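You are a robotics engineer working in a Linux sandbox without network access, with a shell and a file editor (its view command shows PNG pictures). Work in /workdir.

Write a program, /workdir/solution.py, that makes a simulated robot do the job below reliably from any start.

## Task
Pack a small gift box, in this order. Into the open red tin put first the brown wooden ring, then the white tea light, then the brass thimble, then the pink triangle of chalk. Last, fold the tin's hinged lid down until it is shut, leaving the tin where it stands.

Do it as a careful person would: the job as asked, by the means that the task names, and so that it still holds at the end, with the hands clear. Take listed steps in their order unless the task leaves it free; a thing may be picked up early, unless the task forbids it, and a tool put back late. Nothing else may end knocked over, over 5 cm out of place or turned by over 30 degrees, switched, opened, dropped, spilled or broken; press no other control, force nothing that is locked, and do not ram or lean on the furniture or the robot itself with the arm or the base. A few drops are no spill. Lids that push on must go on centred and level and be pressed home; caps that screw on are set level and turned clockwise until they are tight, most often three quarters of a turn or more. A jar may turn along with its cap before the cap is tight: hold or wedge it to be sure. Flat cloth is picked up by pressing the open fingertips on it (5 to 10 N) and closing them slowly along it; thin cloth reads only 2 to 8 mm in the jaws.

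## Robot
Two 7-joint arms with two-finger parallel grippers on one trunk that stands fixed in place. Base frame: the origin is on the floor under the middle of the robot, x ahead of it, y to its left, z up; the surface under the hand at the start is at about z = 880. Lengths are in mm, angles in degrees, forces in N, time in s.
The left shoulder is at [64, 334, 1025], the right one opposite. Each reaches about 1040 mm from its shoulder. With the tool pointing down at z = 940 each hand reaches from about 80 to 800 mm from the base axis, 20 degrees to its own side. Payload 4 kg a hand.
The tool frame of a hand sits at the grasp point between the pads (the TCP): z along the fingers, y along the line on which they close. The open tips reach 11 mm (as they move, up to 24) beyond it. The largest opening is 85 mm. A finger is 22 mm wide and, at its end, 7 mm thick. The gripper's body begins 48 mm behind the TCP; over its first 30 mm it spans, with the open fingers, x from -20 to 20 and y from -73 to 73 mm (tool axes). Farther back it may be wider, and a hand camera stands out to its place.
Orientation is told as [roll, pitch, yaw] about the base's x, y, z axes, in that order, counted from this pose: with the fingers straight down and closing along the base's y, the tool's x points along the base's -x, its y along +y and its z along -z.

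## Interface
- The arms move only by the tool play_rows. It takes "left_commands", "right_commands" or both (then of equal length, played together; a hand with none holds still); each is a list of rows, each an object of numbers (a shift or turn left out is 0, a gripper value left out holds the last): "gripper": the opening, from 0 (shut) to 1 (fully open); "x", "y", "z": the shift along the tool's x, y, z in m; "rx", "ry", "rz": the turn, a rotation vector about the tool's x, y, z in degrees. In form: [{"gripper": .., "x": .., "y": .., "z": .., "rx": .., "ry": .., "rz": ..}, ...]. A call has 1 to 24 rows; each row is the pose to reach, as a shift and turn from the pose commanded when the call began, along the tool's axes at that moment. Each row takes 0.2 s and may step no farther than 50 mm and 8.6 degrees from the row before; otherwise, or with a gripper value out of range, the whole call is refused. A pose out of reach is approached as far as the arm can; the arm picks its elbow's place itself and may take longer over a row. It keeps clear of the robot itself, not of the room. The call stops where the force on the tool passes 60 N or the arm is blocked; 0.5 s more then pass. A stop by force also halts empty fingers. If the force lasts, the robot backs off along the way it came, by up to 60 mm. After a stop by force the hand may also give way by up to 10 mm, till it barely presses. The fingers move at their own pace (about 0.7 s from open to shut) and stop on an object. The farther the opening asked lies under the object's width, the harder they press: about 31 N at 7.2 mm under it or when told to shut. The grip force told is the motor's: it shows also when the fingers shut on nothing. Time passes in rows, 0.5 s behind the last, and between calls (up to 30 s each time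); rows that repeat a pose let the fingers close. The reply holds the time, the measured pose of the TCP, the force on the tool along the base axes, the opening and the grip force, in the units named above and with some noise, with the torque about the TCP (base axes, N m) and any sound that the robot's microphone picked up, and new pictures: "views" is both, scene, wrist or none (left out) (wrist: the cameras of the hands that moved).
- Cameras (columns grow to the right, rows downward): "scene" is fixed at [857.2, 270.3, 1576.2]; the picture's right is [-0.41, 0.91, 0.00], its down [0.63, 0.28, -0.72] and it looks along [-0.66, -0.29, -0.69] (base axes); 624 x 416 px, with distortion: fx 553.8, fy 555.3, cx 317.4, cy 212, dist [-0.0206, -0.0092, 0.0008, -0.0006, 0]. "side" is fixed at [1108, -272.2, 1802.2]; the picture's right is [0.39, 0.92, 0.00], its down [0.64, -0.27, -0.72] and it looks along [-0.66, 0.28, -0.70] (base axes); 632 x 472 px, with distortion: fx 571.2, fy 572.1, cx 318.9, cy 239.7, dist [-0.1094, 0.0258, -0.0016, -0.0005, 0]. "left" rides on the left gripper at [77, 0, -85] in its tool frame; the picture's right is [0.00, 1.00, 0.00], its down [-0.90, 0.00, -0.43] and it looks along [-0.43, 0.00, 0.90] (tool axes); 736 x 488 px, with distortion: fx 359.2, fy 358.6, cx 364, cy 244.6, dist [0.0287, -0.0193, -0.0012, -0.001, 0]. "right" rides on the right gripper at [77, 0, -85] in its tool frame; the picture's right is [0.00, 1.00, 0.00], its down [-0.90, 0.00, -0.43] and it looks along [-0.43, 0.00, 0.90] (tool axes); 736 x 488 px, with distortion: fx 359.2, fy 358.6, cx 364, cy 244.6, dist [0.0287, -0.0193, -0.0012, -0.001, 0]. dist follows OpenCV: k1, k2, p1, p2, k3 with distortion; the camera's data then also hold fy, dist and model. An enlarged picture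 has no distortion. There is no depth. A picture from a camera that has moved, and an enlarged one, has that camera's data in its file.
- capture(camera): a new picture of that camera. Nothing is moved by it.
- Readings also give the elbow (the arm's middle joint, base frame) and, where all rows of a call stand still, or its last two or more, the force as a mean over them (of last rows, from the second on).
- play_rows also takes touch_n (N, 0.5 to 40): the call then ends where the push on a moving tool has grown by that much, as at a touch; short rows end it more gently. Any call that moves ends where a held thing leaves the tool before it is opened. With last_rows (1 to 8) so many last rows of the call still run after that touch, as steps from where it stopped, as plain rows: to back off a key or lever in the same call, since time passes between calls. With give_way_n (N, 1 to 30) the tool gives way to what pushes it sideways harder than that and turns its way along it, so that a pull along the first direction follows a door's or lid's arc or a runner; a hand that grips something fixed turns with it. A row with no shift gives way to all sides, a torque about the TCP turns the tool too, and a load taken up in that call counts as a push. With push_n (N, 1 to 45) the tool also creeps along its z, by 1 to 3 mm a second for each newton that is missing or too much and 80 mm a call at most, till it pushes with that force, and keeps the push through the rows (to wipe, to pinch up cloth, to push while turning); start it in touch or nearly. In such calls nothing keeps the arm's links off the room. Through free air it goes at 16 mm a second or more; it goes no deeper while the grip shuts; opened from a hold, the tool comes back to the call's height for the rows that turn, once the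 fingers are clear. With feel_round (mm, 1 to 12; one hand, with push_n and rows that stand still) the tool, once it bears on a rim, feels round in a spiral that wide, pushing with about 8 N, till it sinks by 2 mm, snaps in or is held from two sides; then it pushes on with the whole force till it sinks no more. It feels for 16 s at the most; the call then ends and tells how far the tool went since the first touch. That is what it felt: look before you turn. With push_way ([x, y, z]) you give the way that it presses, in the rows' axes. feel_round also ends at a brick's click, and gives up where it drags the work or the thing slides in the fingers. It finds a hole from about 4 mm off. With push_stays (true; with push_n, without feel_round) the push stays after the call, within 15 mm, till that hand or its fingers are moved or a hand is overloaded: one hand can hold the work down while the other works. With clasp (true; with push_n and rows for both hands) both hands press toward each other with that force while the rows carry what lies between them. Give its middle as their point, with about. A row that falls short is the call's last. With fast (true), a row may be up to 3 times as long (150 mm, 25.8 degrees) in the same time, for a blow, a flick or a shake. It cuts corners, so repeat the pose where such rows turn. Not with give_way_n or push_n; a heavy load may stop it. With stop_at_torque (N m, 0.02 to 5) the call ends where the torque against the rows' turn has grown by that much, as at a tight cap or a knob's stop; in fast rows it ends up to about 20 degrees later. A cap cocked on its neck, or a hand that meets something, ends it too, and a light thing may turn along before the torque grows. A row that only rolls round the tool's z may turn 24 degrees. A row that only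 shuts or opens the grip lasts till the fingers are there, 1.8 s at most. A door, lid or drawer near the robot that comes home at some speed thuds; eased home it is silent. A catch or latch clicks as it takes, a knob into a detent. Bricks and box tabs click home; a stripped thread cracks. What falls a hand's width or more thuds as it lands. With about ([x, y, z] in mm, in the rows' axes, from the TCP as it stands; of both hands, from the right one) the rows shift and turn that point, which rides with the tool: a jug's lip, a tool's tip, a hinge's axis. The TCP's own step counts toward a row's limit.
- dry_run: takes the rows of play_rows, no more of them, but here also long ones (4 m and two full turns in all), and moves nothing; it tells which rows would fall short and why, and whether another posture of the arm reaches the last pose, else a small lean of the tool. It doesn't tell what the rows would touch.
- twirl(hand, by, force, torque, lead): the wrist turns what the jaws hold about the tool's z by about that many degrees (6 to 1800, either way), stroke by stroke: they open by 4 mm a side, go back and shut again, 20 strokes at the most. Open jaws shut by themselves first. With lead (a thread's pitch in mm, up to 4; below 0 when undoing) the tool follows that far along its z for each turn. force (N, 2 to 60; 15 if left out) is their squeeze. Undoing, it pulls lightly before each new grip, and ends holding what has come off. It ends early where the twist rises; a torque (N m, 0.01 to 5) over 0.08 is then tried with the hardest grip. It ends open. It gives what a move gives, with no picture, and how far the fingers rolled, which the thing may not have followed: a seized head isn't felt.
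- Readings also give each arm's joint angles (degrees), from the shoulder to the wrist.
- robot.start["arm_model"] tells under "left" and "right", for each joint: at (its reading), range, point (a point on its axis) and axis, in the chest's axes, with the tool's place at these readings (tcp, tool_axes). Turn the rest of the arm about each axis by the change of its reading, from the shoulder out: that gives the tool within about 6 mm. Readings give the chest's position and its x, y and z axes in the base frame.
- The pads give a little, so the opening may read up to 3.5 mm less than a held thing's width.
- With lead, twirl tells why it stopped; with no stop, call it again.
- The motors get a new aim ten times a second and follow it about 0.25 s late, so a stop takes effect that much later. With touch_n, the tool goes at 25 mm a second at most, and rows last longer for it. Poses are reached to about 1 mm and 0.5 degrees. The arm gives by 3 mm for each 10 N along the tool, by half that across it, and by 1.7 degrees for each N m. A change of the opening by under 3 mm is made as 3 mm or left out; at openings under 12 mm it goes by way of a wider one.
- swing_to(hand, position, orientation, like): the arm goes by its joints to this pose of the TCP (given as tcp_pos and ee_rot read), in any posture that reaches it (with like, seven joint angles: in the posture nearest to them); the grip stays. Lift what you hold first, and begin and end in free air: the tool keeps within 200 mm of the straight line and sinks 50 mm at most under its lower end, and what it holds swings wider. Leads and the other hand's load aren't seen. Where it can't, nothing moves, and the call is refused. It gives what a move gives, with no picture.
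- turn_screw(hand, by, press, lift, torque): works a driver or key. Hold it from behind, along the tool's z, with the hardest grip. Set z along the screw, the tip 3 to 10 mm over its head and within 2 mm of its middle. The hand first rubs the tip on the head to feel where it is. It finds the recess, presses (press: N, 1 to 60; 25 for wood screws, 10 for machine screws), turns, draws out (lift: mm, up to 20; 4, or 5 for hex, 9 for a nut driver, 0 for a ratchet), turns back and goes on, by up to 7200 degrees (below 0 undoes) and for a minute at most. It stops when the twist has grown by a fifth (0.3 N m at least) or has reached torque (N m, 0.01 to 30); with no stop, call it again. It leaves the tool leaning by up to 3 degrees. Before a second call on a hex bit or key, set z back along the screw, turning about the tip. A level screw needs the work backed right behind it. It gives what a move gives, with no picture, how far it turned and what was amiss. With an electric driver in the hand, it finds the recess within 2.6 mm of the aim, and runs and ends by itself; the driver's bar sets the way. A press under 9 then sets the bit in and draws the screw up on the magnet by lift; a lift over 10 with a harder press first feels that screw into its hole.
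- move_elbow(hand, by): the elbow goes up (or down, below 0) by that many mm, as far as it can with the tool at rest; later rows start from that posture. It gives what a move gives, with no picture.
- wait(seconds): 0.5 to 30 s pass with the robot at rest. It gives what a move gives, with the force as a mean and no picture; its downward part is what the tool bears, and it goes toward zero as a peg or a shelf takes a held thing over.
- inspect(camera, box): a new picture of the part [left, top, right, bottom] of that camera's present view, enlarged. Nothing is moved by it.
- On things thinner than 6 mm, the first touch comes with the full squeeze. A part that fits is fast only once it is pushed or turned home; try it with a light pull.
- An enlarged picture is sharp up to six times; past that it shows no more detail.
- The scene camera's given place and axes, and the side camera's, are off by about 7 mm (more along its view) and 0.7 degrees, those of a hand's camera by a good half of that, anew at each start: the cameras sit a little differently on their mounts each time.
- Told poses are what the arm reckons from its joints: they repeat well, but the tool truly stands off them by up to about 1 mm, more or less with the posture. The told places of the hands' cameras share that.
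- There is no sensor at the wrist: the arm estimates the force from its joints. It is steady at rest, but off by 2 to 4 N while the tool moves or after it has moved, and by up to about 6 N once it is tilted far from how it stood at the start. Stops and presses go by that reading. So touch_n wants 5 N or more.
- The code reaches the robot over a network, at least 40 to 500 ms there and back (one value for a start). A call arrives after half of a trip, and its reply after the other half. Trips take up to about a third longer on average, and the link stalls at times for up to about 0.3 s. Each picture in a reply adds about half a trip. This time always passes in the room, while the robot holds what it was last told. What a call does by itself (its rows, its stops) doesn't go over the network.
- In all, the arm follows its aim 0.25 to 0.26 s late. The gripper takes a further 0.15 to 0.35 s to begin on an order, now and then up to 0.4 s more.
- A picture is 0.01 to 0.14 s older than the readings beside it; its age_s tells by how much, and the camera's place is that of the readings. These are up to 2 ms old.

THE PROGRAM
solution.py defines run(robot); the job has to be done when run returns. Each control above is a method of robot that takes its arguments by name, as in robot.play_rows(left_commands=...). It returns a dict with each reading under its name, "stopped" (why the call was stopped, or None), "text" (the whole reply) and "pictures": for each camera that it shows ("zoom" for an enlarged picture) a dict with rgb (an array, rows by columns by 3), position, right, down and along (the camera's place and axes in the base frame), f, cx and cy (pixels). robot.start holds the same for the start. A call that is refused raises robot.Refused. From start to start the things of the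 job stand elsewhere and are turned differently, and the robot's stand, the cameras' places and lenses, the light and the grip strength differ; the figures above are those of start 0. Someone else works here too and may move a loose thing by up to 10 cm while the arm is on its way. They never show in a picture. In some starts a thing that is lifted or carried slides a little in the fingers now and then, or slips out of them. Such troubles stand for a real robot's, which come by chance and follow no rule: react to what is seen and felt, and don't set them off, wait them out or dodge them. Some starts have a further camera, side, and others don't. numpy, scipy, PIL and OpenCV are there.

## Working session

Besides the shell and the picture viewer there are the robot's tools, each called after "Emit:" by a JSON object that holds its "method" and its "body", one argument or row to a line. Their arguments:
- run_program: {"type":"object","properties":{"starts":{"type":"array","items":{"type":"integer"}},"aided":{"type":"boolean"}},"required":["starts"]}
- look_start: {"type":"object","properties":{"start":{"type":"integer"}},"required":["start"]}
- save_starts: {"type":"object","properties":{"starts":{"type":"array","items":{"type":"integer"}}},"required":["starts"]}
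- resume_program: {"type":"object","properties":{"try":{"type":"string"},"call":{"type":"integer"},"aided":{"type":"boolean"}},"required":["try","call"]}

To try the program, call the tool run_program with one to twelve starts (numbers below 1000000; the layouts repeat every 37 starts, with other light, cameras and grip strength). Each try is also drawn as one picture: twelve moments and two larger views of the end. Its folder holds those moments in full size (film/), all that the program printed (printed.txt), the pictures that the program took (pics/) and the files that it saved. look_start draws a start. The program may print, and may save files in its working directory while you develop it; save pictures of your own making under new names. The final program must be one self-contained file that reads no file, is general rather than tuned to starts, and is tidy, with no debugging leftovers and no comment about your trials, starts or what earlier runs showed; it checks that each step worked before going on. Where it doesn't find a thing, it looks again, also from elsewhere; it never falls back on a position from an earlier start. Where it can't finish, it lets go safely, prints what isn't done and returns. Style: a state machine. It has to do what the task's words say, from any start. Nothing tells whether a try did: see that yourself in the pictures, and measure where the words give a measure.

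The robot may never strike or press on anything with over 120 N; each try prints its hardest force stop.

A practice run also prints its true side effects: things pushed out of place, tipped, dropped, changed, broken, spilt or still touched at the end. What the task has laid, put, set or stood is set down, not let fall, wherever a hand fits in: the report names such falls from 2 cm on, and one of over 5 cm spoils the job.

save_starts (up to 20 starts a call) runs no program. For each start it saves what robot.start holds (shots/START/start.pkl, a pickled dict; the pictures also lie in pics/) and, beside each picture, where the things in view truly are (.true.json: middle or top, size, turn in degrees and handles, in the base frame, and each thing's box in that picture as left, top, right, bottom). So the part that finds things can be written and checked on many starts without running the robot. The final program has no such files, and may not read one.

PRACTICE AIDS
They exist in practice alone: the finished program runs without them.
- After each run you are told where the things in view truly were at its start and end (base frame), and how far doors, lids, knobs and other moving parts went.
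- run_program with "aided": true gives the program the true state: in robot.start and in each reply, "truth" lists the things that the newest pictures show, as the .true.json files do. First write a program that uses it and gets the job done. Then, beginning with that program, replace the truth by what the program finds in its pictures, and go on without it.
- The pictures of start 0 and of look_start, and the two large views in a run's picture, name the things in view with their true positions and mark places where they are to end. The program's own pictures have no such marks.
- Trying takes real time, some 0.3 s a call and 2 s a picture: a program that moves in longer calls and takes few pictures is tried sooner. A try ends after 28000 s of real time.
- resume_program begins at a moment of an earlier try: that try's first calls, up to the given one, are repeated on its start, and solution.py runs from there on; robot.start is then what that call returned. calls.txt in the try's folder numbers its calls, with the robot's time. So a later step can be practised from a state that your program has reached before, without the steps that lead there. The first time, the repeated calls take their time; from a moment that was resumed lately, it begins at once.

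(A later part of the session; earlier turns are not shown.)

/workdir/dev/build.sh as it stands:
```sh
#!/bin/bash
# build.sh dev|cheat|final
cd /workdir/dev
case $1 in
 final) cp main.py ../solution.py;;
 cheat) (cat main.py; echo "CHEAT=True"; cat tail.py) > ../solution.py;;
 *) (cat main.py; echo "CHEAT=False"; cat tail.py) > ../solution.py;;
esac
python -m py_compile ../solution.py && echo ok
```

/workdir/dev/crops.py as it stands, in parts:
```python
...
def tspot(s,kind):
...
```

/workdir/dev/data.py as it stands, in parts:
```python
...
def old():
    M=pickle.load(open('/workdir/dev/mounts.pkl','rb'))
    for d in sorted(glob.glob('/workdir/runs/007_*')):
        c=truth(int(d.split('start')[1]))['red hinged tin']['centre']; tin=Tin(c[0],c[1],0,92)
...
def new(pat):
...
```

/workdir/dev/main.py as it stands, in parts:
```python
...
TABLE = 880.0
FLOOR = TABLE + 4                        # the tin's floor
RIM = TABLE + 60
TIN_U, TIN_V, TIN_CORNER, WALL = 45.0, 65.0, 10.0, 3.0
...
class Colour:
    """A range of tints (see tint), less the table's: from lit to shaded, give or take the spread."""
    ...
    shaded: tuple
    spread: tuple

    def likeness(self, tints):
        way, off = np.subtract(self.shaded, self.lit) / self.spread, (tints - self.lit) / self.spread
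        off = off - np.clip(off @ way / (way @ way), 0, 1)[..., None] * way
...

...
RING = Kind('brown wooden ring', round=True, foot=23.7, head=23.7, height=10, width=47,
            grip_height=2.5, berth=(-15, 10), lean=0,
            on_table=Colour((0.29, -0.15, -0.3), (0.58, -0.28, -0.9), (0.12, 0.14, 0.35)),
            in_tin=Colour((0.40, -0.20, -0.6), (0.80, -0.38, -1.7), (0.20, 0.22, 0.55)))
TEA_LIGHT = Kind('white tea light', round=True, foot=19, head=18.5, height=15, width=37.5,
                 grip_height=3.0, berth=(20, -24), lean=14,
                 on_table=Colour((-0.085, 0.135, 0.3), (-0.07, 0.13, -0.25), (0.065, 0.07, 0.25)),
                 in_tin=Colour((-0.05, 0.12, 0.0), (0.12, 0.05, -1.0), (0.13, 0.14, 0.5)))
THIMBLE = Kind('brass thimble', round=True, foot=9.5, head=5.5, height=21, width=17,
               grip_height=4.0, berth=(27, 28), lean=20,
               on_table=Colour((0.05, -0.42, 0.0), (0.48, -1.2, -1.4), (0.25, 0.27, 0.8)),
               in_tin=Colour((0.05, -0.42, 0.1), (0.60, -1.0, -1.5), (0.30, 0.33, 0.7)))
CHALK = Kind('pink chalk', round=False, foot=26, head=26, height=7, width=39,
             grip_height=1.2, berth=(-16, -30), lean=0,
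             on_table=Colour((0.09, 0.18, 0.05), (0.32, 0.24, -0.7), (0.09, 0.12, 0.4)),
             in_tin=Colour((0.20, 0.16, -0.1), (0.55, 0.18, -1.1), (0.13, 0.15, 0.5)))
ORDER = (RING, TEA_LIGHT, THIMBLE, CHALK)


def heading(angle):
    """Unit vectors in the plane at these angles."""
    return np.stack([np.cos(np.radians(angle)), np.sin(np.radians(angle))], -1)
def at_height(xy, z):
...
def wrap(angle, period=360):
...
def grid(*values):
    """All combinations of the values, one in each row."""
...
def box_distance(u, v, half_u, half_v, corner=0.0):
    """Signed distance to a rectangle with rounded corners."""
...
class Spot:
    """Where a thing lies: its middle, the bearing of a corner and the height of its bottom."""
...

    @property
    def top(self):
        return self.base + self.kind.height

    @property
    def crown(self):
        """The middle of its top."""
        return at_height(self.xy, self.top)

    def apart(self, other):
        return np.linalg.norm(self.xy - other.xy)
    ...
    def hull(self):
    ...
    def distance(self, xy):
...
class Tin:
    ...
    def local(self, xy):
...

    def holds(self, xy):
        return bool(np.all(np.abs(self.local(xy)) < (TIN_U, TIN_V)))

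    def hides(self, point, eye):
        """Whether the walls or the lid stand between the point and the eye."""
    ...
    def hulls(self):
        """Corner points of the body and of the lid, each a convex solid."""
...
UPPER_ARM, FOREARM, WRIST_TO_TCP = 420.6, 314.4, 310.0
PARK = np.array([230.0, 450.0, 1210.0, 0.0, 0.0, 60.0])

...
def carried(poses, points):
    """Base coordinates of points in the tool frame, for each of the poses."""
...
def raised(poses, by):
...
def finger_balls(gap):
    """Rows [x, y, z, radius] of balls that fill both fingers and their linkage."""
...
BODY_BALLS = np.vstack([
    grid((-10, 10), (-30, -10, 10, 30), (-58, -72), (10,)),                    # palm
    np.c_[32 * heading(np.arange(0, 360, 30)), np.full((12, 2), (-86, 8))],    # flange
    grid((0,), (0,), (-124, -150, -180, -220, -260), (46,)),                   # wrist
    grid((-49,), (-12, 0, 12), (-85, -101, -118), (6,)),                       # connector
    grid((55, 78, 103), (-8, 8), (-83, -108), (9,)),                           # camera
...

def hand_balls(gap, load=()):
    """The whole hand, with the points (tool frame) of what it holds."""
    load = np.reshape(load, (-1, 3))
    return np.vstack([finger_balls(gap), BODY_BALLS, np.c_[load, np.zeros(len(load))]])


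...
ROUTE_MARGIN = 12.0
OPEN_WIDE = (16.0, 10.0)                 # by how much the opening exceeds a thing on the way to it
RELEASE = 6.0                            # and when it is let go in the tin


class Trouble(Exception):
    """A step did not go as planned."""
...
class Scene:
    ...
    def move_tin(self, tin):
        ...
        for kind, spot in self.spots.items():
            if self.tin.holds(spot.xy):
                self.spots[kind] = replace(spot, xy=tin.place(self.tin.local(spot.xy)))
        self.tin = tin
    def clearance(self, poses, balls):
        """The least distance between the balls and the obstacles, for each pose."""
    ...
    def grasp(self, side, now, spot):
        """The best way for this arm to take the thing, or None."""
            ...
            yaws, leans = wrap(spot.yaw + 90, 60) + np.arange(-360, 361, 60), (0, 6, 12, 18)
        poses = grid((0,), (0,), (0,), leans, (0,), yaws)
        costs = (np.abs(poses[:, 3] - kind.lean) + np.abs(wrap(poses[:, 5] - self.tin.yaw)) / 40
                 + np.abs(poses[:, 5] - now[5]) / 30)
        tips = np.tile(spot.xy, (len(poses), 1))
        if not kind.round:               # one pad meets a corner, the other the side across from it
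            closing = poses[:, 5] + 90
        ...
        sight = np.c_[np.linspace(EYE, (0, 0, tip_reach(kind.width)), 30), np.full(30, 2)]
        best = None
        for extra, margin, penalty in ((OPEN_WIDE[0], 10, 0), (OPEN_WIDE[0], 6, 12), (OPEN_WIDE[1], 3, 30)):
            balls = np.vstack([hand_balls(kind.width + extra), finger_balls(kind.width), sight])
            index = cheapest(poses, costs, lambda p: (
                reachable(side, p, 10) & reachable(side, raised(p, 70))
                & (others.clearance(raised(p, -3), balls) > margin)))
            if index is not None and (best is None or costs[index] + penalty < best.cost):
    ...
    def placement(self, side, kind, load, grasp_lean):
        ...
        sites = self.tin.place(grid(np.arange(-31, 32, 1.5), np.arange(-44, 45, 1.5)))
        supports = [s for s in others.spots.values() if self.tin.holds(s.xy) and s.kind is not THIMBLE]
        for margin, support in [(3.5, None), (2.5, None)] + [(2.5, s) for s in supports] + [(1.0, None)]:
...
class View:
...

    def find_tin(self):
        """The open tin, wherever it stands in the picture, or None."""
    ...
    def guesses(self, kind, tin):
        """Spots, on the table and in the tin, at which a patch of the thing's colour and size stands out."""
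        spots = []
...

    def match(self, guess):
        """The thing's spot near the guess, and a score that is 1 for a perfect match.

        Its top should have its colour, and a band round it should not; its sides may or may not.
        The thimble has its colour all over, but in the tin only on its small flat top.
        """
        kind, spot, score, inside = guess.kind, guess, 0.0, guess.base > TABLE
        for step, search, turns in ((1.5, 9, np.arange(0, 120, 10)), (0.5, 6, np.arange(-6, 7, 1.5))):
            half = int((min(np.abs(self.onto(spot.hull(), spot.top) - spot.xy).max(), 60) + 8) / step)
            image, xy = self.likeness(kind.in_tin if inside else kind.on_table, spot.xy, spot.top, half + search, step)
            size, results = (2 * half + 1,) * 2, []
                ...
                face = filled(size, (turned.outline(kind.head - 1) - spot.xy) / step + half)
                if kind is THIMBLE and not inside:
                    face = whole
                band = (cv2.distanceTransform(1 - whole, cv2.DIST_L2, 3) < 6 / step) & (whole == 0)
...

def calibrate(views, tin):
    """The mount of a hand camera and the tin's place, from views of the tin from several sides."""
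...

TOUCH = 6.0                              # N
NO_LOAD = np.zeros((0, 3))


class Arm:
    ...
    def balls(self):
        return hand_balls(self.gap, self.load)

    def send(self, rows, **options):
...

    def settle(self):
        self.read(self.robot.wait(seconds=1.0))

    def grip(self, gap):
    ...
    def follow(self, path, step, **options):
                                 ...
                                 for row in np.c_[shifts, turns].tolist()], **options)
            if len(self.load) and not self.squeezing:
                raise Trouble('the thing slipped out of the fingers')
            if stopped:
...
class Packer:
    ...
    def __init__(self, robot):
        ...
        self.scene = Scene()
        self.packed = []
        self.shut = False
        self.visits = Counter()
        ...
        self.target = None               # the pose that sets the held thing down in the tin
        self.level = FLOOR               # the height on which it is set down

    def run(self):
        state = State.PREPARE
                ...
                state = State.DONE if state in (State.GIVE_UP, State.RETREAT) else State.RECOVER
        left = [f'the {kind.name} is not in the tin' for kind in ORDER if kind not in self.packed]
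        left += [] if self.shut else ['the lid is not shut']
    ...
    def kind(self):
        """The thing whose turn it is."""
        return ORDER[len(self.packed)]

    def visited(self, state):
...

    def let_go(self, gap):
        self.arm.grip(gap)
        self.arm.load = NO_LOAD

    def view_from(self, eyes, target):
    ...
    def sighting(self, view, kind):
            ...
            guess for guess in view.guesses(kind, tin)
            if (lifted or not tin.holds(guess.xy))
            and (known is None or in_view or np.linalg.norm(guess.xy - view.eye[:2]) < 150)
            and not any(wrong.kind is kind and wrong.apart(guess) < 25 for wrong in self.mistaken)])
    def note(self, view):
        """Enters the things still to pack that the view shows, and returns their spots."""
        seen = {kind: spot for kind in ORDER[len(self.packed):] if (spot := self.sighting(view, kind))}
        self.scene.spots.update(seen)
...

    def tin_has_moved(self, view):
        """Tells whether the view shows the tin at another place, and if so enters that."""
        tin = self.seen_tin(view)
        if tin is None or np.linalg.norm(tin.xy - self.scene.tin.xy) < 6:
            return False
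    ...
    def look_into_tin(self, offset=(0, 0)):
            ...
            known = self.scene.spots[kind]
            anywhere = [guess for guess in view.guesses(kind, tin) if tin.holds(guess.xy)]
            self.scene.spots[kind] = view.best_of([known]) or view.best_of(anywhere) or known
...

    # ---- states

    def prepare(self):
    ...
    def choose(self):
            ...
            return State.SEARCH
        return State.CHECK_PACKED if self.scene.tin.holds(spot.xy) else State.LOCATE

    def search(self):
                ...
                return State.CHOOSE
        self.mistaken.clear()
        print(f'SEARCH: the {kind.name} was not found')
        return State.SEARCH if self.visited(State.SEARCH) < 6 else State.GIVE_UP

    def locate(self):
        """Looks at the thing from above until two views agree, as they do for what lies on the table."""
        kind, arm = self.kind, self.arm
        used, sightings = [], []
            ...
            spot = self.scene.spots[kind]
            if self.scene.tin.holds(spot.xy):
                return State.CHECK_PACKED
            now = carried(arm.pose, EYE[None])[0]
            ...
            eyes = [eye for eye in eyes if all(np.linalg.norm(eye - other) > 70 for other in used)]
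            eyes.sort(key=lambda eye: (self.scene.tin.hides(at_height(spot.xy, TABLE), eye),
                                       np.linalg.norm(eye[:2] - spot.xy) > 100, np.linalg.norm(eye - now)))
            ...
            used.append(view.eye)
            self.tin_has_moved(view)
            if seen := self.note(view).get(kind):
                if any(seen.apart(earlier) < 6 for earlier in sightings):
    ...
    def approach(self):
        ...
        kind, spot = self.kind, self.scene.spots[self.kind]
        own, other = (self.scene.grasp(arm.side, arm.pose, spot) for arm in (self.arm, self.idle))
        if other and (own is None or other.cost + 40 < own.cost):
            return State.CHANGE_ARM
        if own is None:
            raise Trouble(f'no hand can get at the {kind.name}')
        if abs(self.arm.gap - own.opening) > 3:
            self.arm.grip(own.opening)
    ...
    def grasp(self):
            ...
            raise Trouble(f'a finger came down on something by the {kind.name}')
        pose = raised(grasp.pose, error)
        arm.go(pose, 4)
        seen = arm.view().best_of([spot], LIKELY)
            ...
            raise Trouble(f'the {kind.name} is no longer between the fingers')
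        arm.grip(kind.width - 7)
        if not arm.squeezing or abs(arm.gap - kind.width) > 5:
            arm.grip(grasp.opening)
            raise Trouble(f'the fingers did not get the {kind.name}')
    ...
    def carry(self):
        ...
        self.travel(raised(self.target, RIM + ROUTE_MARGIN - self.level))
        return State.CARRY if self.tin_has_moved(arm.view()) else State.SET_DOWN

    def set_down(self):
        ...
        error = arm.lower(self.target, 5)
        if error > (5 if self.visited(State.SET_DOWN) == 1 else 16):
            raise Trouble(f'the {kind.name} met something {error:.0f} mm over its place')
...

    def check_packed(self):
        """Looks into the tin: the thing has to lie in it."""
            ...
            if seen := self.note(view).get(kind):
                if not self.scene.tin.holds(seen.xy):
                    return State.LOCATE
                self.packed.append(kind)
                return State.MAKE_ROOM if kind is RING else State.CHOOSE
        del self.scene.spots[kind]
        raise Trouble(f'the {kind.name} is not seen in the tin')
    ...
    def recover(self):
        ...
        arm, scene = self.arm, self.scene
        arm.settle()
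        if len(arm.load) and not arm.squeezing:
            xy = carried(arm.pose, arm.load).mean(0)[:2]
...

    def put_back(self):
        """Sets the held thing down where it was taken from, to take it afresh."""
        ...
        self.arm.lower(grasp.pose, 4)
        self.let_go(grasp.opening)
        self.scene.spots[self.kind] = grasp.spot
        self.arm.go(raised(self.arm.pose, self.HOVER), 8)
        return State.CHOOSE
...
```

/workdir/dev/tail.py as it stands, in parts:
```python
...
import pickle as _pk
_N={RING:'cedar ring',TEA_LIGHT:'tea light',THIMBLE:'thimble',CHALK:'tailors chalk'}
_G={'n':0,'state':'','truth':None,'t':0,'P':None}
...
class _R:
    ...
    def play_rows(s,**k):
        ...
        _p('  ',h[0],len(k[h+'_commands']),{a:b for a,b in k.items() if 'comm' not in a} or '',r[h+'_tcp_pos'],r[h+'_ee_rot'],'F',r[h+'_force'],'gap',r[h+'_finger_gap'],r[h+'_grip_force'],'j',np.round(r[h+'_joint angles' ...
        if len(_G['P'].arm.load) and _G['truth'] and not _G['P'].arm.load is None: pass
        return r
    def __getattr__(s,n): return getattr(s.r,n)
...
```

View /workdir/dev/m1.png

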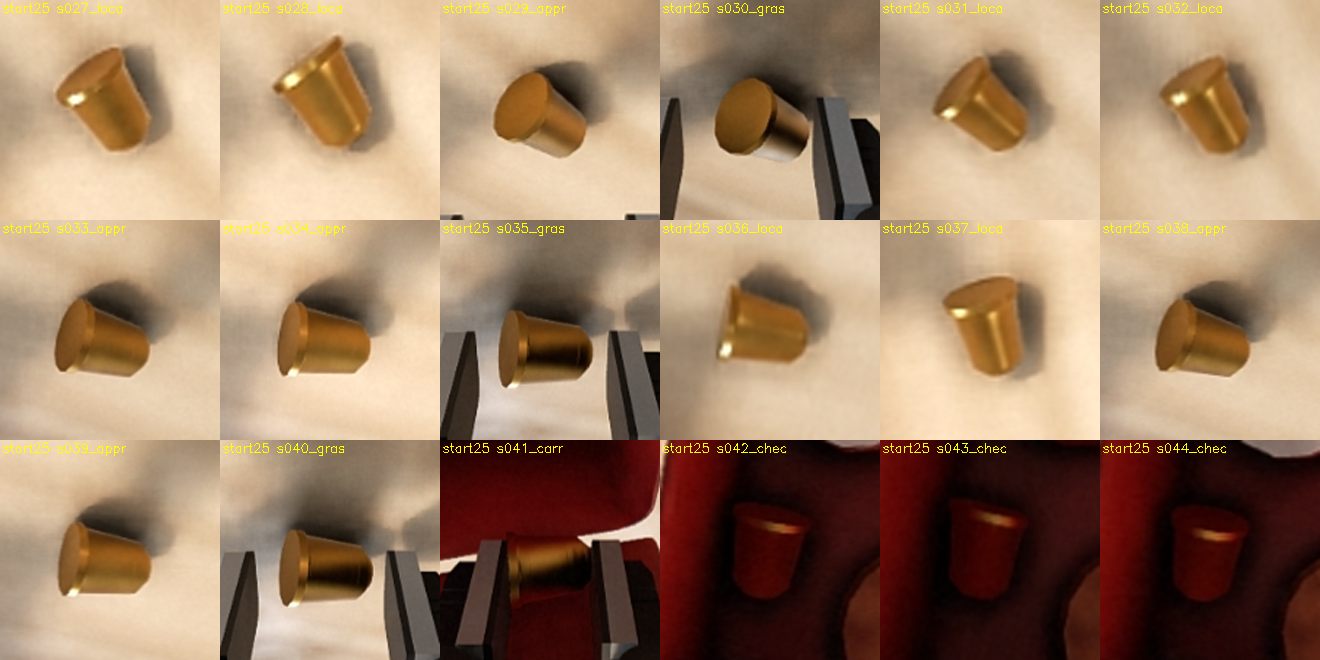

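```bash
cd /workdir/dev; cat > tfit.py <<'E'
from data import *
np.set_printoptions(precision=1,suppress=True,linewidth=200)
import sys
R={}
for f,s,v,tin,tt in new(sys.argv[1]):
    tr=[x for x in s['truth'] or [] if x['name']=='red hinged tin' and 'centre' in x]
    if not tr or s['state'] in('approach','grasp','check_lid') or ('start20' in f and s['npacked']==3): continue
    c=tr[0]['centre']; g=Tin(c[0]+1,c[1]-1,0,92); t,o=v.fit_tin(g); e=np.hypot(t.x-c[0],t.y-c[1])
    fr=v.frames(g.hulls()[0])
    if o>0.72: R.setdefault((s['state'],fr),[]).append(e)
    if o>0.72 and e>3.5: print(f[14:],np.array([t.x-c[0],t.y-c[1],t.yaw,t.lid]),round(o,2),fr,v.frames(g.hulls()[1]))
    if fr and o<0.72: print('miss',f[14:],o)
for k in R: print(k,len(R[k]),np.percentile(R[k],[50,90,100]))
E
python tfit.py '010_*'; grep -h "CHOOSE 0" ../runs/010*/log.txt | awk 'NR<12'
```

```text
010_start20/s005_locate_left.pkl [ 1.9  3.4 -0.1 92. ] 0.98 False False
010_start25/s005_locate_left.pkl [ 4.5  2.9  1.5 92. ] 0.97 False False
010_start25/s009_locate_left.pkl [ 4.5  2.8  1.5 92. ] 0.97 False False
010_start32/s006_locate_left.pkl [ 7.3  0.3  3.2 92. ] 0.74 False False
010_start32/s025_locate_left.pkl [-7.5 -0.  -1.  95.7] 0.74 False False
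010_start6/s008_locate_left.pkl [ 4.5  1.6  0.8 92. ] 0.86 False False
miss 010_start9/s042_locate_left.pkl 0.0
miss 010_start9/s054_search_left.pkl 0.442588858079153
010_start9/s068_search_left.pkl [ 0.6  3.5  0.1 92. ] 0.85 False False
('locate', False) 48 [1.6 4.1 7.5]
('carry', True) 16 [1.6 2.4 2.8]
('check_packed', False) 40 [1.6 2.2 2.9]
('make_room', False) 6 [1.4 2.1 2.4]
('carry', False) 8 [1.1 2.  2.4]
('locate', True) 8 [1.2 2.5 2.7]
('check_packed', True) 10 [0.8 1.  1. ]
('search', True) 10 [1.3 1.9 2. ]
('search', False) 5 [2.4 3.5 3.6]
  14.7 CHOOSE 0 tin [549.6   0.4  -0.   91.7]
  20.6 CHOOSE 0 tin [449.5   1.1  -0.1  91.9]
  16.2 CHOOSE 0 tin [549.  -50.9   0.9  91.8]
  45.0 CHOOSE 0 tin [554.5 -47.1   1.5  91.8]
  21.5 CHOOSE 0 tin [499.2   0.2  -0.1  91.9]
  17.0 CHOOSE 0 tin [501.2   0.9   0.9  91.8]
  16.2 CHOOSE 0 tin [499.5 -49.2   0.1  91.8]
```

```bash
cd /workdir/dev; cat > tmir.py <<'E'
from data import *
np.set_printoptions(precision=2,suppress=True,linewidth=200)
seen=set(); ims=[]
for f,s,v,tin,tt in new('0[01][09]_*'):
    if s['state']!='check_packed' or s['npacked']!=2: continue
    sp=tspot(s,THIMBLE)
    if sp is None or not tin.holds(sp.xy) or f.split('/')[-2] in seen: continue
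    seen.add(f.split('/')[-2])
    im,xy=v.plan(v.rgb,tin.xy,FLOOR+8,130,0.5); T=tint(im)-tt; uv=tin.local(xy)
    d=np.linalg.norm(xy-sp.xy,axis=-1); floor=box_distance(uv[...,0],uv[...,1],42,62,7)<-3
    for k in (RING,TEA_LIGHT,THIMBLE): floor&=tspot(s,k).distance(xy)>5
    side=(d>6)&(d<8)
    print(f[14:27],'side',np.percentile(T[side][:,0],[15,50,85]),np.median(T[side],0)[1:],'floor',np.percentile(T[floor][:,0],[5,50,95]),np.percentile(T[floor][:,1],[5,50,95]),np.percentile(T[floor][:,2],[5,95]))
    a=np.clip(im*2,0,255).astype(np.uint8); b=np.clip((T[...,0]-T[...,1]-0.3)*150,0,255).astype(np.uint8)
    ims.append(np.vstack([a,np.dstack([b]*3)])[:,35:-35])
cv2.imwrite('m1.png',np.hstack(ims[-8:])[:,:,::-1])
E
python tmir.py
```

```text
009_start0/s0 side [0.95 1.72 1.95] [-0.06 -3.21] floor [0.63 1.   1.29] [-0.03  0.05  0.22] [-3.32 -1.14]
009_start1/s0 side [0.75 1.76 1.99] [-0.12 -3.26] floor [0.69 1.   1.27] [0.   0.06 0.17] [-3.29 -1.16]
009_start14/s side [0.62 1.74 1.95] [-0.05 -3.26] floor [0.65 1.01 1.28] [-0.01  0.05  0.2 ] [-3.3  -1.14]
009_start3/s0 side [1.49 1.82 2.03] [-0.02 -3.26] floor [0.69 1.01 1.26] [-0.03  0.03  0.18] [-3.32 -1.09]
010_start20/s side [0.91 1.88 2.05] [-0.13 -3.23] floor [0.75 0.95 1.16] [0.01 0.05 0.15] [-3.2  -1.12]
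010_start22/s side [1.12 1.71 1.96] [-0.06 -3.13] floor [0.66 0.98 1.28] [-0.03  0.07  0.26] [-3.32 -1.16]
010_start25/s side [1.07 1.85 2.08] [-0.21 -3.11] floor [0.76 0.97 1.2 ] [-0.    0.04  0.16] [-3.19 -1.09]
010_start32/s side [0.94 1.82 2.04] [-0.22 -3.13] floor [0.76 0.97 1.21] [-0.02  0.04  0.16] [-3.19 -1.12]
010_start6/s0 side [0.52 1.65 1.88] [-0.08 -3.2 ] floor [0.64 0.97 1.24] [0.01 0.06 0.21] [-3.31 -1.11]
010_start9/s0 side [0.57 1.9  2.06] [-0.25 -3.24] floor [0.75 0.96 1.21] [0.01 0.05 0.16] [-3.16 -1.06]
```

View /workdir/dev/m1.png

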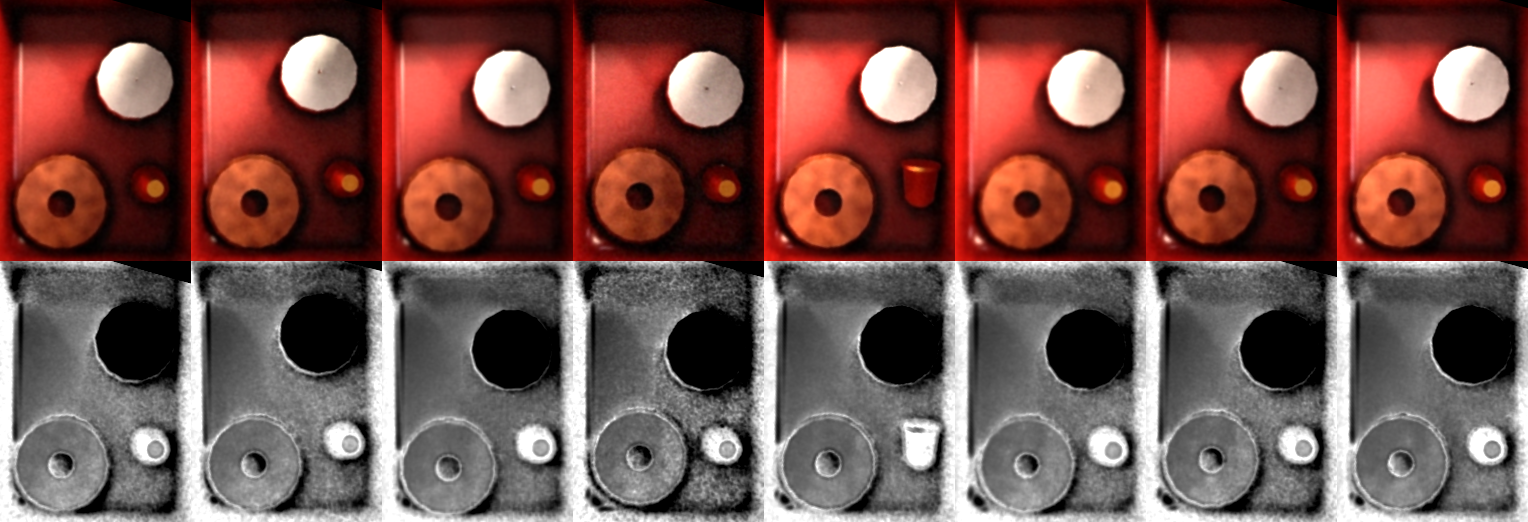

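```bash
cd /workdir/dev; python - <<'E'
s=open('main.py').read()
def rep(a,b,n=1):
    global s
    assert s.count(a)==n,(s.count(a),a)
    s=s.replace(a,b)
rep('''    spread: tuple

''','''    spread: tuple
    all_over: bool = False               # the sides have it too, not only the top

''')
rep("(0.25, 0.27, 0.8)),","(0.25, 0.27, 0.8), all_over=True),")
rep("height=7, width=39,","height=7, width=40,")
rep('''ORDER = (RING, TEA_LIGHT, THIMBLE, CHALK)
''','''ORDER = (RING, TEA_LIGHT, THIMBLE, CHALK)
# Once it has been disturbed, the thimble may lie any way round.  In the tin it then mirrors the walls.
FALLEN = {THIMBLE: replace(THIMBLE, foot=10, head=9, height=16, width=19, grip_height=3.0,
                           in_tin=Colour((1.5, -0.3, -2.3), (1.95, -0.1, -3.3), (0.35, 0.35, 0.9), all_over=True))}
''')
rep('''    @property
    def crown(self):''','''    @property
    def in_tin(self):
        return TABLE < self.base < RIM

    @property
    def colour(self):
        return self.kind.in_tin if self.in_tin else self.kind.on_table

    @property
    def crown(self):''')
rep('''    def holds(self, xy):
        return bool(np.all(np.abs(self.local(xy)) < (TIN_U, TIN_V)))
''','''    def bears(self, spot):
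        """Whether a thing can rest at the spot: on the table beside the tin, in it or across its rim."""
        outside = box_distance(*self.local(spot.xy), TIN_U, TIN_V, TIN_CORNER)
        if spot.base == RIM:
            return -spot.kind.foot < outside < 3
        return outside < -8 if spot.in_tin else outside > 0
''')
rep("            if self.tin.holds(spot.xy):\n                self.spots[kind]","            if spot.base > TABLE:\n                self.spots[kind]")
rep("if self.tin.holds(s.xy) and s.kind is not THIMBLE]","if s.in_tin and s.kind.head > 15]")
# grasp planner
rep('''        poses = grid((0,), (0,), (0,), leans, (0,), yaws)
        costs = (np.abs(poses[:, 3] - kind.lean) + np.abs(wrap(poses[:, 5] - self.tin.yaw)) / 40
                 + np.abs(poses[:, 5] - now[5]) / 30)
        tips = np.tile(spot.xy, (len(poses), 1))
''','''        poses = grid((0, -4, 4, -7, 7), (0,), (0,), leans, (0,), yaws)
        off_middle = poses[:, :1].copy()                  # along the pads, for a thing that lies against a wall
        costs = (np.abs(poses[:, 3] - kind.lean) + np.abs(wrap(poses[:, 5] - self.tin.yaw)) / 40
                 + np.abs(poses[:, 5] - now[5]) / 30 + 2 * off_middle[:, 0] ** 2)
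        tips = spot.xy + off_middle * heading(poses[:, 5])
''')
rep('''        best = None
        for extra, margin, penalty in ((OPEN_WIDE[0], 10, 0), (OPEN_WIDE[0], 6, 12), (OPEN_WIDE[1], 3, 30)):
''','''        sink = 3 if spot.base == TABLE else -14           # on the rim, the fingertips may come down on it
        best = None
        for extra, margin, penalty in ((16, 10, 0), (16, 6, 12), (10, 3, 30), (8, 1, 80)):
            if best and best.cost <= penalty:
                break
''')
rep("others.clearance(raised(p, -3), balls) > margin)))","others.clearance(raised(p, -sink), balls) > margin)))")
rep('''OPEN_WIDE = (16.0, 10.0)                 # by how much the opening exceeds a thing on the way to it
RELEASE = 6.0                            # and when it is let go in the tin
''','''SQUEEZE = 4.0                            # the opening asked lies so far under a thing's width: chalk is brittle
RELEASE = 6.0                            # and so far over it, when it is let go in the tin
''')
# guesses and match
a=s.index('        """Spots, on the table and in the tin, at which'); b=s.index("    def match(self, guess):")
s=s[:a]+'''        """Spots, on the table, in the tin and on its rim, where a patch of the thing's colour stands out."""
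        spots = []
        for base, count, step in ((TABLE, 160, 2.5), (FLOOR, 60, 1.5), (RIM, 60, 2.0)):
            blank = Spot(kind, tin.xy, base=base)
            image, xy = self.likeness(blank.colour, tin.xy, base + kind.height * 0.8, count, step)
            size = (kind.width if blank.colour.all_over else min(kind.width, 1.8 * kind.head)) / step
            response = cv2.GaussianBlur(image, (0, 0), size / 4) - cv2.GaussianBlur(image, (0, 0), size / 1.5)
            peaks = (response > 0.15) & (response == cv2.dilate(response, np.ones((11, 11))))
            found = (replace(blank, xy=at) for at in xy[peaks][np.argsort(-response[peaks])])
            spots += itertools.islice((spot for spot in found if tin.bears(spot) and self.shows(spot, tin)), 3)
        return spots

'''+s[b:]
rep('''        Its top should have its colour, and a band round it should not; its sides may or may not.
        The thimble has its colour all over, but in the tin only on its small flat top.
        """
        kind, spot, score, inside = guess.kind, guess, 0.0, guess.base > TABLE
''','''        Its top should have its colour, and a band round it should not; its sides may or may not.
        """
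        kind, spot, score = guess.kind, guess, 0.0
''')
rep("self.likeness(kind.in_tin if inside else kind.on_table, spot.xy","self.likeness(spot.colour, spot.xy")
rep("                if kind is THIMBLE and not inside:\n","                if spot.colour.all_over:\n")
# arm
rep('''def hand_balls(gap, load=()):
    """The whole hand, with the points (tool frame) of what it holds."""
    load = np.reshape(load, (-1, 3))
    return np.vstack([finger_balls(gap), BODY_BALLS, np.c_[load, np.zeros(len(load))]])
''','''def hand_balls(gap, load=NO_LOAD, play=0.0):
    """The whole hand, with the points (tool frame) of what it holds, give or take the play."""
    return np.vstack([finger_balls(gap), BODY_BALLS, np.c_[load, np.full(len(load), play)]])
''')
rep("TOUCH = 6.0                              # N\nNO_LOAD = np.zeros((0, 3))\n","TOUCH = 6.0                              # N\n")
rep("PARK = np.array(","NO_LOAD = np.zeros((0, 3))\nPARK = np.array(")
rep("        return hand_balls(self.gap, self.load)\n","        return hand_balls(self.gap, self.load, play=6)      # the load may slide in the fingers\n")
rep('''    def settle(self):
        self.read(self.robot.wait(seconds=1.0))
''','''    def holding(self):
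        """Whether the fingers press on something.  The force may dip for a moment."""
        if not self.squeezing:
            self.read(self.robot.wait(seconds=1.0))
        return self.squeezing
''')
rep("            if len(self.load) and not self.squeezing:\n                raise Trouble('the thing slipped","            if len(self.load) and not self.holding():\n                raise Trouble('the thing slipped")
# packer
rep("        self.packed = []\n","        self.order = list(ORDER)\n        self.packed = []\n")
rep('''        self.level = FLOOR               # the height on which it is set down
''','''        self.level = FLOOR               # the height on which it is set down
        self.parted = None               # the spot at which a thing last left the fingers
''')
rep("for kind in ORDER if kind not in self.packed]","for kind in ORDER[len(self.packed):]]")
rep("        return ORDER[len(self.packed)]\n","        return self.order[len(self.packed)]\n")
rep("for kind in ORDER[len(self.packed):] if (spot := self.sighting(view, kind))}","for kind in self.order[len(self.packed):] if (spot := self.sighting(view, kind))}")
rep('''    def let_go(self, gap):
        self.arm.grip(gap)
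        self.arm.load = NO_LOAD
''','''    def unload(self, level):
        """Enters the thing that has left the fingers as lying under them: in the tin, on this level."""
        points = carried(self.arm.pose, self.arm.load)[:, :2]
        x, y = points[0] - points.mean(0)
        spot = Spot(self.kind, points.mean(0), np.degrees(np.arctan2(y, x)), level)
        self.scene.spots[self.kind] = self.parted = spot if self.scene.tin.bears(spot) else replace(spot, base=TABLE)
        self.arm.load = NO_LOAD
''')
rep("            if (lifted or not tin.holds(guess.xy))\n","            if (lifted or guess.base == TABLE)\n")
rep('''    def tin_has_moved(self, view):''','''    def tin_has_moved(self, view, tolerance):''')
rep("self.scene.tin.xy) < 6:","self.scene.tin.xy) < tolerance:")
rep("            self.tin_has_moved(view)\n","            self.tin_has_moved(view, 12)\n")
rep("self.tin_has_moved(arm.view())","self.tin_has_moved(arm.view(), 5)")
rep("for guess in view.guesses(kind, tin) if tin.holds(guess.xy)]","for guess in view.guesses(kind, tin) if guess.in_tin]")
rep("State.CHECK_PACKED if self.scene.tin.holds(spot.xy) else State.LOCATE","State.CHECK_PACKED if spot.in_tin else State.LOCATE")
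rep('''        self.mistaken.clear()
        print(f'SEARCH: the {kind.name} was not found')
''','''        self.mistaken.clear()
        if self.parted and self.parted.in_tin:
            print(f'The {kind.name} is not made out in the tin, but was let go there and lies nowhere else.')
            self.scene.spots[kind] = self.parted
            return self.next_thing()
        print(f'SEARCH: the {kind.name} was not found')
''')
rep('''    # ---- states
''','''    def next_thing(self):
        self.packed.append(self.kind)
        self.parted = None
        return State.MAKE_ROOM if self.packed[-1] is RING else State.CHOOSE

    # ---- states
''')
rep("            if self.scene.tin.holds(spot.xy):\n                return State.CHECK_PACKED","            if spot.in_tin:\n                return State.CHECK_PACKED")
rep("self.scene.tin.hides(at_height(spot.xy, TABLE), eye),","self.scene.tin.hides(at_height(spot.xy, spot.base + 1), eye),")
rep('''        own, other = (self.scene.grasp(arm.side, arm.pose, spot) for arm in (self.arm, self.idle))
        if other and (own is None or other.cost + 40 < own.cost):
            return State.CHANGE_ARM
        if own is None:
            raise Trouble(f'no hand can get at the {kind.name}')
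''','''        own = self.scene.grasp(self.arm.side, self.arm.pose, spot)
        if own is None or own.cost > 60:
            other = self.scene.grasp(self.idle.side, self.idle.pose, spot)
            if other and (own is None or other.cost + 60 < own.cost):
                return State.CHANGE_ARM
        if own is None:
            raise Trouble(f'no hand can get at the {kind.name}')
''')
rep('''        pose = raised(grasp.pose, error)
''','''        pose = raised(grasp.pose, error if error > -3 else 0)
''')
rep('''        arm.grip(kind.width - 7)
        if not arm.squeezing or abs(arm.gap - kind.width) > 5:
''','''        arm.grip(kind.width - SQUEEZE)
        if not arm.holding() or abs(arm.gap - kind.width) > 6:
''')
a=s.index("        if error > (5 if self.visited(State.SET_DOWN)"); b=s.index("    def check_packed(self):")
s=s[:a]+'''        if error > 19:                   # up to there, it has slid down in the fingers or rests on another thing
            raise Trouble(f'the {kind.name} met something {error:.0f} mm over its place')
        arm.grip(max(kind.width, arm.gap) + RELEASE)
        self.unload(self.level)
        arm.go(raised(self.target, RIM + ROUTE_MARGIN + 5 - self.level), 8)
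        return State.CHECK_PACKED

'''+s[b:]
rep('''                if not self.scene.tin.holds(seen.xy):
                    return State.LOCATE
                self.packed.append(kind)
                return State.MAKE_ROOM if kind is RING else State.CHOOSE
''','''                return self.next_thing() if seen.in_tin else State.LOCATE
''')
a=s.index("        arm.settle()\n"); b=s.index("    def put_back(self):")
s=s[:a]+'''        if len(arm.load) and not arm.holding():
            self.unload(FLOOR)
        self.rise()
        if len(arm.load):
            return State.PUT_BACK
        if scene.tin is None or arm.mount is None:
            return State.FIND_TIN
        if len(self.packed) == len(ORDER):
            return State.CHECK_LID
        if self.kind in FALLEN and self.visited(State.GRASP):
            spot = scene.spots.pop(self.kind, None) or self.parted or self.taken.spot
            self.order[len(self.packed)] = FALLEN[self.kind]
            scene.spots[self.kind] = replace(spot, kind=self.kind)
        return State.CHOOSE

'''+s[b:]
rep('''        self.let_go(grasp.opening)
        self.scene.spots[self.kind] = grasp.spot
''','''        self.arm.grip(grasp.opening)
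        self.unload(grasp.spot.base)
''')
open('main.py','w').write(s)
t=open('tail.py').read()
t=t.replace("_N={RING:'cedar ring',","_N={FALLEN[THIMBLE]:'thimble',RING:'cedar ring',")
t=t.replace("        if len(_G['P'].arm.load) and _G['truth'] and not _G['P'].arm.load is None: pass\n","")
open('tail.py','w').write(t)
for f in ('data.py','t5.py','tmir.py','crops.py'):
    x=open(f).read().replace('tin.holds(sp.xy)','holds(tin,sp.xy)'); 
    if f=='crops.py': x=x.replace("NAMES={","def holds(tin,xy): return bool(np.all(np.abs(tin.local(xy))<(45,65)))\nTUM=FALLEN[THIMBLE]\nNAMES={TUM:'thimble',")
    open(f,'w').write(x)
E
grep -n "holds(\|OPEN_WIDE\|let_go\|settle" main.py; ./build.sh dev
cat > ttum.py <<'E'
from data import *
np.set_printoptions(precision=1,suppress=True,linewidth=200)
import sys
E={}
for f,s,v,tin,tt in new(sys.argv[1]):
    if len(s['load']) or s['state'] in('check_lid','calibrate'): continue
    v.table=tt; sp=tspot(s,TUM)
    R=[v.match(g) for g in v.guesses(TUM,tin)]
    for r,sc in R:
        if sc>0.42 and (sp is None or r.apart(sp)>10 or r.in_tin!=holds(tin,sp.xy) or r.base==RIM) and s['npacked']>=2: print('false',f[14:],round(sc,2),tin.local(r.xy),r.base)
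    if sp is None or not v.shows(replace(sp,base=FLOOR if holds(tin,sp.xy) else TABLE),tin): continue
    tilt=[x for x in s['truth'] if x['name']=='thimble'][0]['tilt']
    ins=holds(tin,sp.xy)
    if ins and s['state']!='check_packed' or not ins and s['npacked']!=2: continue
    r,sc=v.match(replace(sp,xy=sp.xy+(3,-2),base=FLOOR if ins else TABLE))
    g=max([x[1] for x in R if x[0].apart(sp)<10],default=0)
    E.setdefault((tilt>45,ins,s['state']),[]).append((sc*10,g*10,r.apart(sp)))
for k in sorted(E): print(k,len(E[k]),np.percentile(E[k],[0,50,100],axis=0).T.tolist() and [np.percentile(np.array(E[k])[:,i],[0,50,100]) for i in range(3)])
E
python ttum.py '010_*' | sed 's/array//g' | tail -32
```

```text
ok
(False, False, 'approach') 7 [([5.4, 5.9, 6.7]), ([5.3, 5.9, 6.7]), ([0.9, 1.4, 2.1])]
(False, False, 'grasp') 7 [([4. , 4.5, 5.8]), ([4.1, 4.6, 5.8]), ([2.3, 3. , 4.4])]
(False, False, 'locate') 14 [([5.8, 6. , 6.3]), ([5.8, 6. , 6.3]), ([0.3, 0.8, 1.8])]
(False, True, 'check_packed') 11 [([3.7, 4. , 4.5]), ([3.7, 3.9, 4.5]), ([0.8, 1.5, 1.9])]
(True, False, 'approach') 5 [([4.6, 4.7, 4.7]), ([4.6, 4.7, 4.8]), ([1.8, 2.9, 4.2])]
(True, False, 'grasp') 3 [([4. , 4.2, 4.4]), ([4.1, 4.2, 4.4]), ([2.5, 2.7, 5.9])]
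(True, False, 'locate') 6 [([5.4, 5.7, 6. ]), ([5.4, 5.7, 6. ]), ([1.4, 1.8, 2.5])]
(True, True, 'check_packed') 27 [([4.1, 4.5, 4.8]), ([4.1, 4.5, 4.8]), ([1.4, 1.8, 2.5])]
```

```bash
cd /workdir/dev; cat > ttum2.py <<'E'
from data import *
import main,sys
np.set_printoptions(precision=2,suppress=True,linewidth=200)
D=[x for x in new('0[01][09]_*') if not len(x[1]['load']) and x[1]['state'] not in('check_lid','calibrate','find_tin') and x[1]['npacked']<=2 and not('start25' in x[0] and int(x[0].split('/s0')[-1][:2])>50)]
def run(TUM):
    E={};F={'tin':[], 'table':[]}
    for f,s,v,tin,tt in D:
        v.table=tt; sp=tspot(s,main.THIMBLE); ins=sp is not None and holds(tin,sp.xy)
        if s['state'] in('check_packed','make_room'):
            for g in v.guesses(TUM,tin):
                r,sc=v.match(g)
                if sp is None or r.apart(sp)>12: F['tin' if r.base>TABLE else 'table'].append(sc)
        if sp is None: continue
        sp=replace(sp,kind=TUM,base=FLOOR if ins else TABLE)
        tilt=[x for x in s['truth'] if x['name']=='thimble'][0]['tilt']
        if not v.shows(sp,tin) or ins and s['state']!='check_packed' or not ins and s['npacked']!=2: continue
        r,sc=v.match(replace(sp,xy=sp.xy+(3,-2)))
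        E.setdefault((tilt>45,ins,s['state']),[]).append((sc,r.apart(sp)))
    for k in sorted(E): print(' ',k,len(E[k]),*[np.percentile(np.array(E[k])[:,i],[0,50,100]) for i in range(2)])
    for k in F: print('  false',k,np.sort(F[k])[::-1][:6])
T=TUM
for kw in (dict(),dict(foot=9,head=8,height=13),dict(foot=8.5,head=8.5,height=15,in_tin=Colour((1.3,-0.3,-2.0),(2.0,-0.1,-3.3),(0.3,0.35,0.9),True))):
    print(kw); run(replace(T,**kw))
E
python ttum2.py
```

```text
{}
  (False, False, 'approach') 16 [0.54 0.61 0.68] [0.53 1.42 2.07]
  (False, False, 'grasp') 11 [0.4  0.47 0.6 ] [1.85 2.96 4.37]
  (False, False, 'locate') 14 [0.58 0.6  0.63] [0.32 0.76 1.81]
  (False, False, 'search') 1 [0.64 0.64 0.64] [3.93 3.93 3.93]
  (False, True, 'check_packed') 9 [0.33 0.37 0.41] [0.85 1.34 2.23]
  (True, False, 'approach') 5 [0.46 0.47 0.47] [1.84 2.95 4.25]
  (True, False, 'grasp') 3 [0.4  0.42 0.44] [2.52 2.68 5.95]
  (True, False, 'locate') 6 [0.54 0.57 0.6 ] [1.39 1.81 2.5 ]
  (True, True, 'check_packed') 6 [0.42 0.45 0.47] [1.37 1.78 2.54]
  false tin [0.35 0.35 0.28 0.28 0.26 0.22]
  false table []
{'foot': 9, 'head': 8, 'height': 13}
  (False, False, 'approach') 16 [0.54 0.64 0.73] [1.09 2.45 3.47]
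  (False, False, 'grasp') 11 [0.43 0.49 0.69] [0.37 1.19 2.81]
  (False, False, 'locate') 14 [0.67 0.72 0.75] [0.12 0.75 1.68]
  (False, False, 'search') 1 [0.69 0.69 0.69] [4.8 4.8 4.8]
  (False, True, 'check_packed') 9 [0.43 0.46 0.49] [0.76 1.22 2.69]
  (True, False, 'approach') 5 [0.5  0.51 0.53] [2.27 4.35 5.24]
  (True, False, 'grasp') 3 [0.46 0.49 0.6 ] [4.52 4.54 6.34]
  (True, False, 'locate') 6 [0.56 0.57 0.6 ] [0.74 1.3  2.58]
  (True, True, 'check_packed') 6 [0.43 0.46 0.53] [0.76 2.36 3.45]
  false tin [0.3  0.29 0.29 0.23 0.23 0.23]
  false table []
{'foot': 8.5, 'head': 8.5, 'height': 15, 'in_tin': Colour(lit=(1.3, -0.3, -2.0), shaded=(2.0, -0.1, -3.3), spread=(0.3, 0.35, 0.9), all_over=True)}
  (False, False, 'approach') 16 [0.57 0.65 0.74] [0.25 1.17 1.57]
  (False, False, 'grasp') 11 [0.41 0.46 0.67] [0.38 1.09 2.9 ]
  (False, False, 'locate') 14 [0.66 0.7  0.74] [0.6  1.05 2.11]
  (False, False, 'search') 1 [0.7 0.7 0.7] [3.61 3.61 3.61]
  (False, True, 'check_packed') 9 [0.4  0.42 0.46] [0.53 0.94 2.15]
  (True, False, 'approach') 5 [0.48 0.49 0.51] [2.26 3.99 5.63]
  (True, False, 'grasp') 3 [0.43 0.45 0.53] [2.93 3.23 6.87]
  (True, False, 'locate') 6 [0.55 0.57 0.58] [1.38 1.74 2.43]
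  (True, True, 'check_packed') 6 [0.43 0.45 0.52] [1.23 1.71 2.86]
  false tin [0.41 0.33 0.32 0.31 0.31 0.31]
  false table []
```

```bash
cd /workdir/dev; cat > tlk.py <<'E'
from data import *
T=replace(TUM,foot=9,head=8,height=15); ims=[]
for pat in ('010_start25/s029*','010_start25/s033*','010_start25/s030*','010_start25/s035*','010_start25/s036*','010_start25/s042*','010_start25/s043*','010_start9/s026*','010_start6/s026*'):
    f=glob.glob('/workdir/runs/'+pat)[0]; s,v=load(f); v.table=s['tint']; tin=Tin(**s['tin']); sp=tspot(s,T)
    sp.base=FLOOR if holds(tin,sp.xy) else TABLE
    im,xy=v.plan(v.rgb,sp.xy,sp.top,85,0.4); lk,_=v.likeness(sp.colour,sp.xy,sp.top,85,0.4)
    a=np.clip(im*(2.5 if sp.in_tin else 1),0,255).astype(np.uint8); b=np.dstack([(lk*255).astype(np.uint8)]*3).copy()
    h=(convex(v.onto(sp.hull(),sp.top))-sp.xy)/0.4+85; cv2.polylines(b,[h.astype(np.int32)],True,(0,200,0))
    ims.append(np.vstack([a,b]))
cv2.imwrite('m1.png',np.hstack(ims)[:,:,::-1])
E
python tlk.py
```

```text
Traceback (most recent call last):
  File "/workdir/dev/tlk.py", line 4, in <module>
    f=glob.glob('/workdir/runs/'+pat)[0]; s,v=load(f); v.table=s['tint']; tin=Tin(**s['tin']); sp=tspot(s,T)
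                                                                                                  ~~~~~^^^^^
  File "/workdir/dev/crops.py", line 14, in tspot
    t=[x for x in s['truth'] or [] if x['name']==NAMES[kind]]
                                                 ~~~~~^^^^^^
KeyError: Kind(name='brass thimble', round=True, foot=9, head=8, height=15, width=19, grip_height=3.0, berth=(27, 28), lean=20, on_table=Colour(lit=(0.05, -0.42, 0.0), shaded=(0.48, -1.2, -1.4), spread=(0.25, 0.27, 0.8), all_over=True), in_tin=Colour(lit=(1.5, -0.3, -2.3), shaded=(1.95, -0.1, -3.3), spread=(0.35, 0.35, 0.9), all_over=True))
```

View /workdir/dev/m1.png

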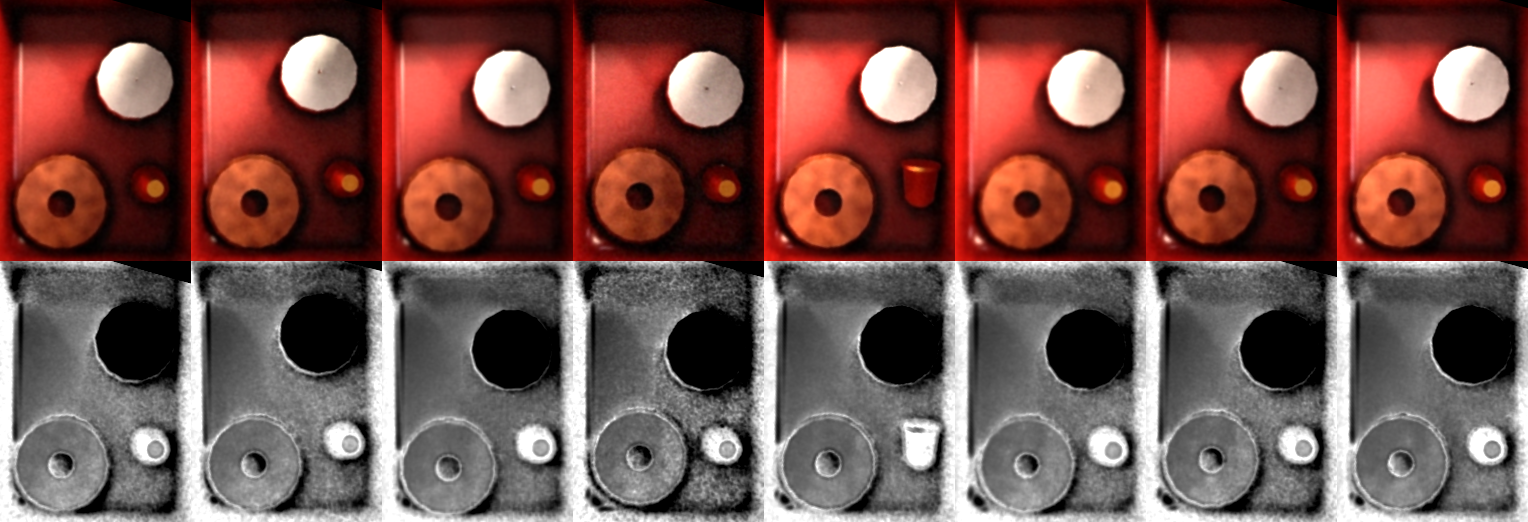

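```bash
cd /workdir/dev; sed -i "s/x\['name'\]==NAMES\[kind\]\]/x['name']==NAMES.get(kind,'thimble')]/" crops.py; python tlk.py
```

```text
(no output)
```

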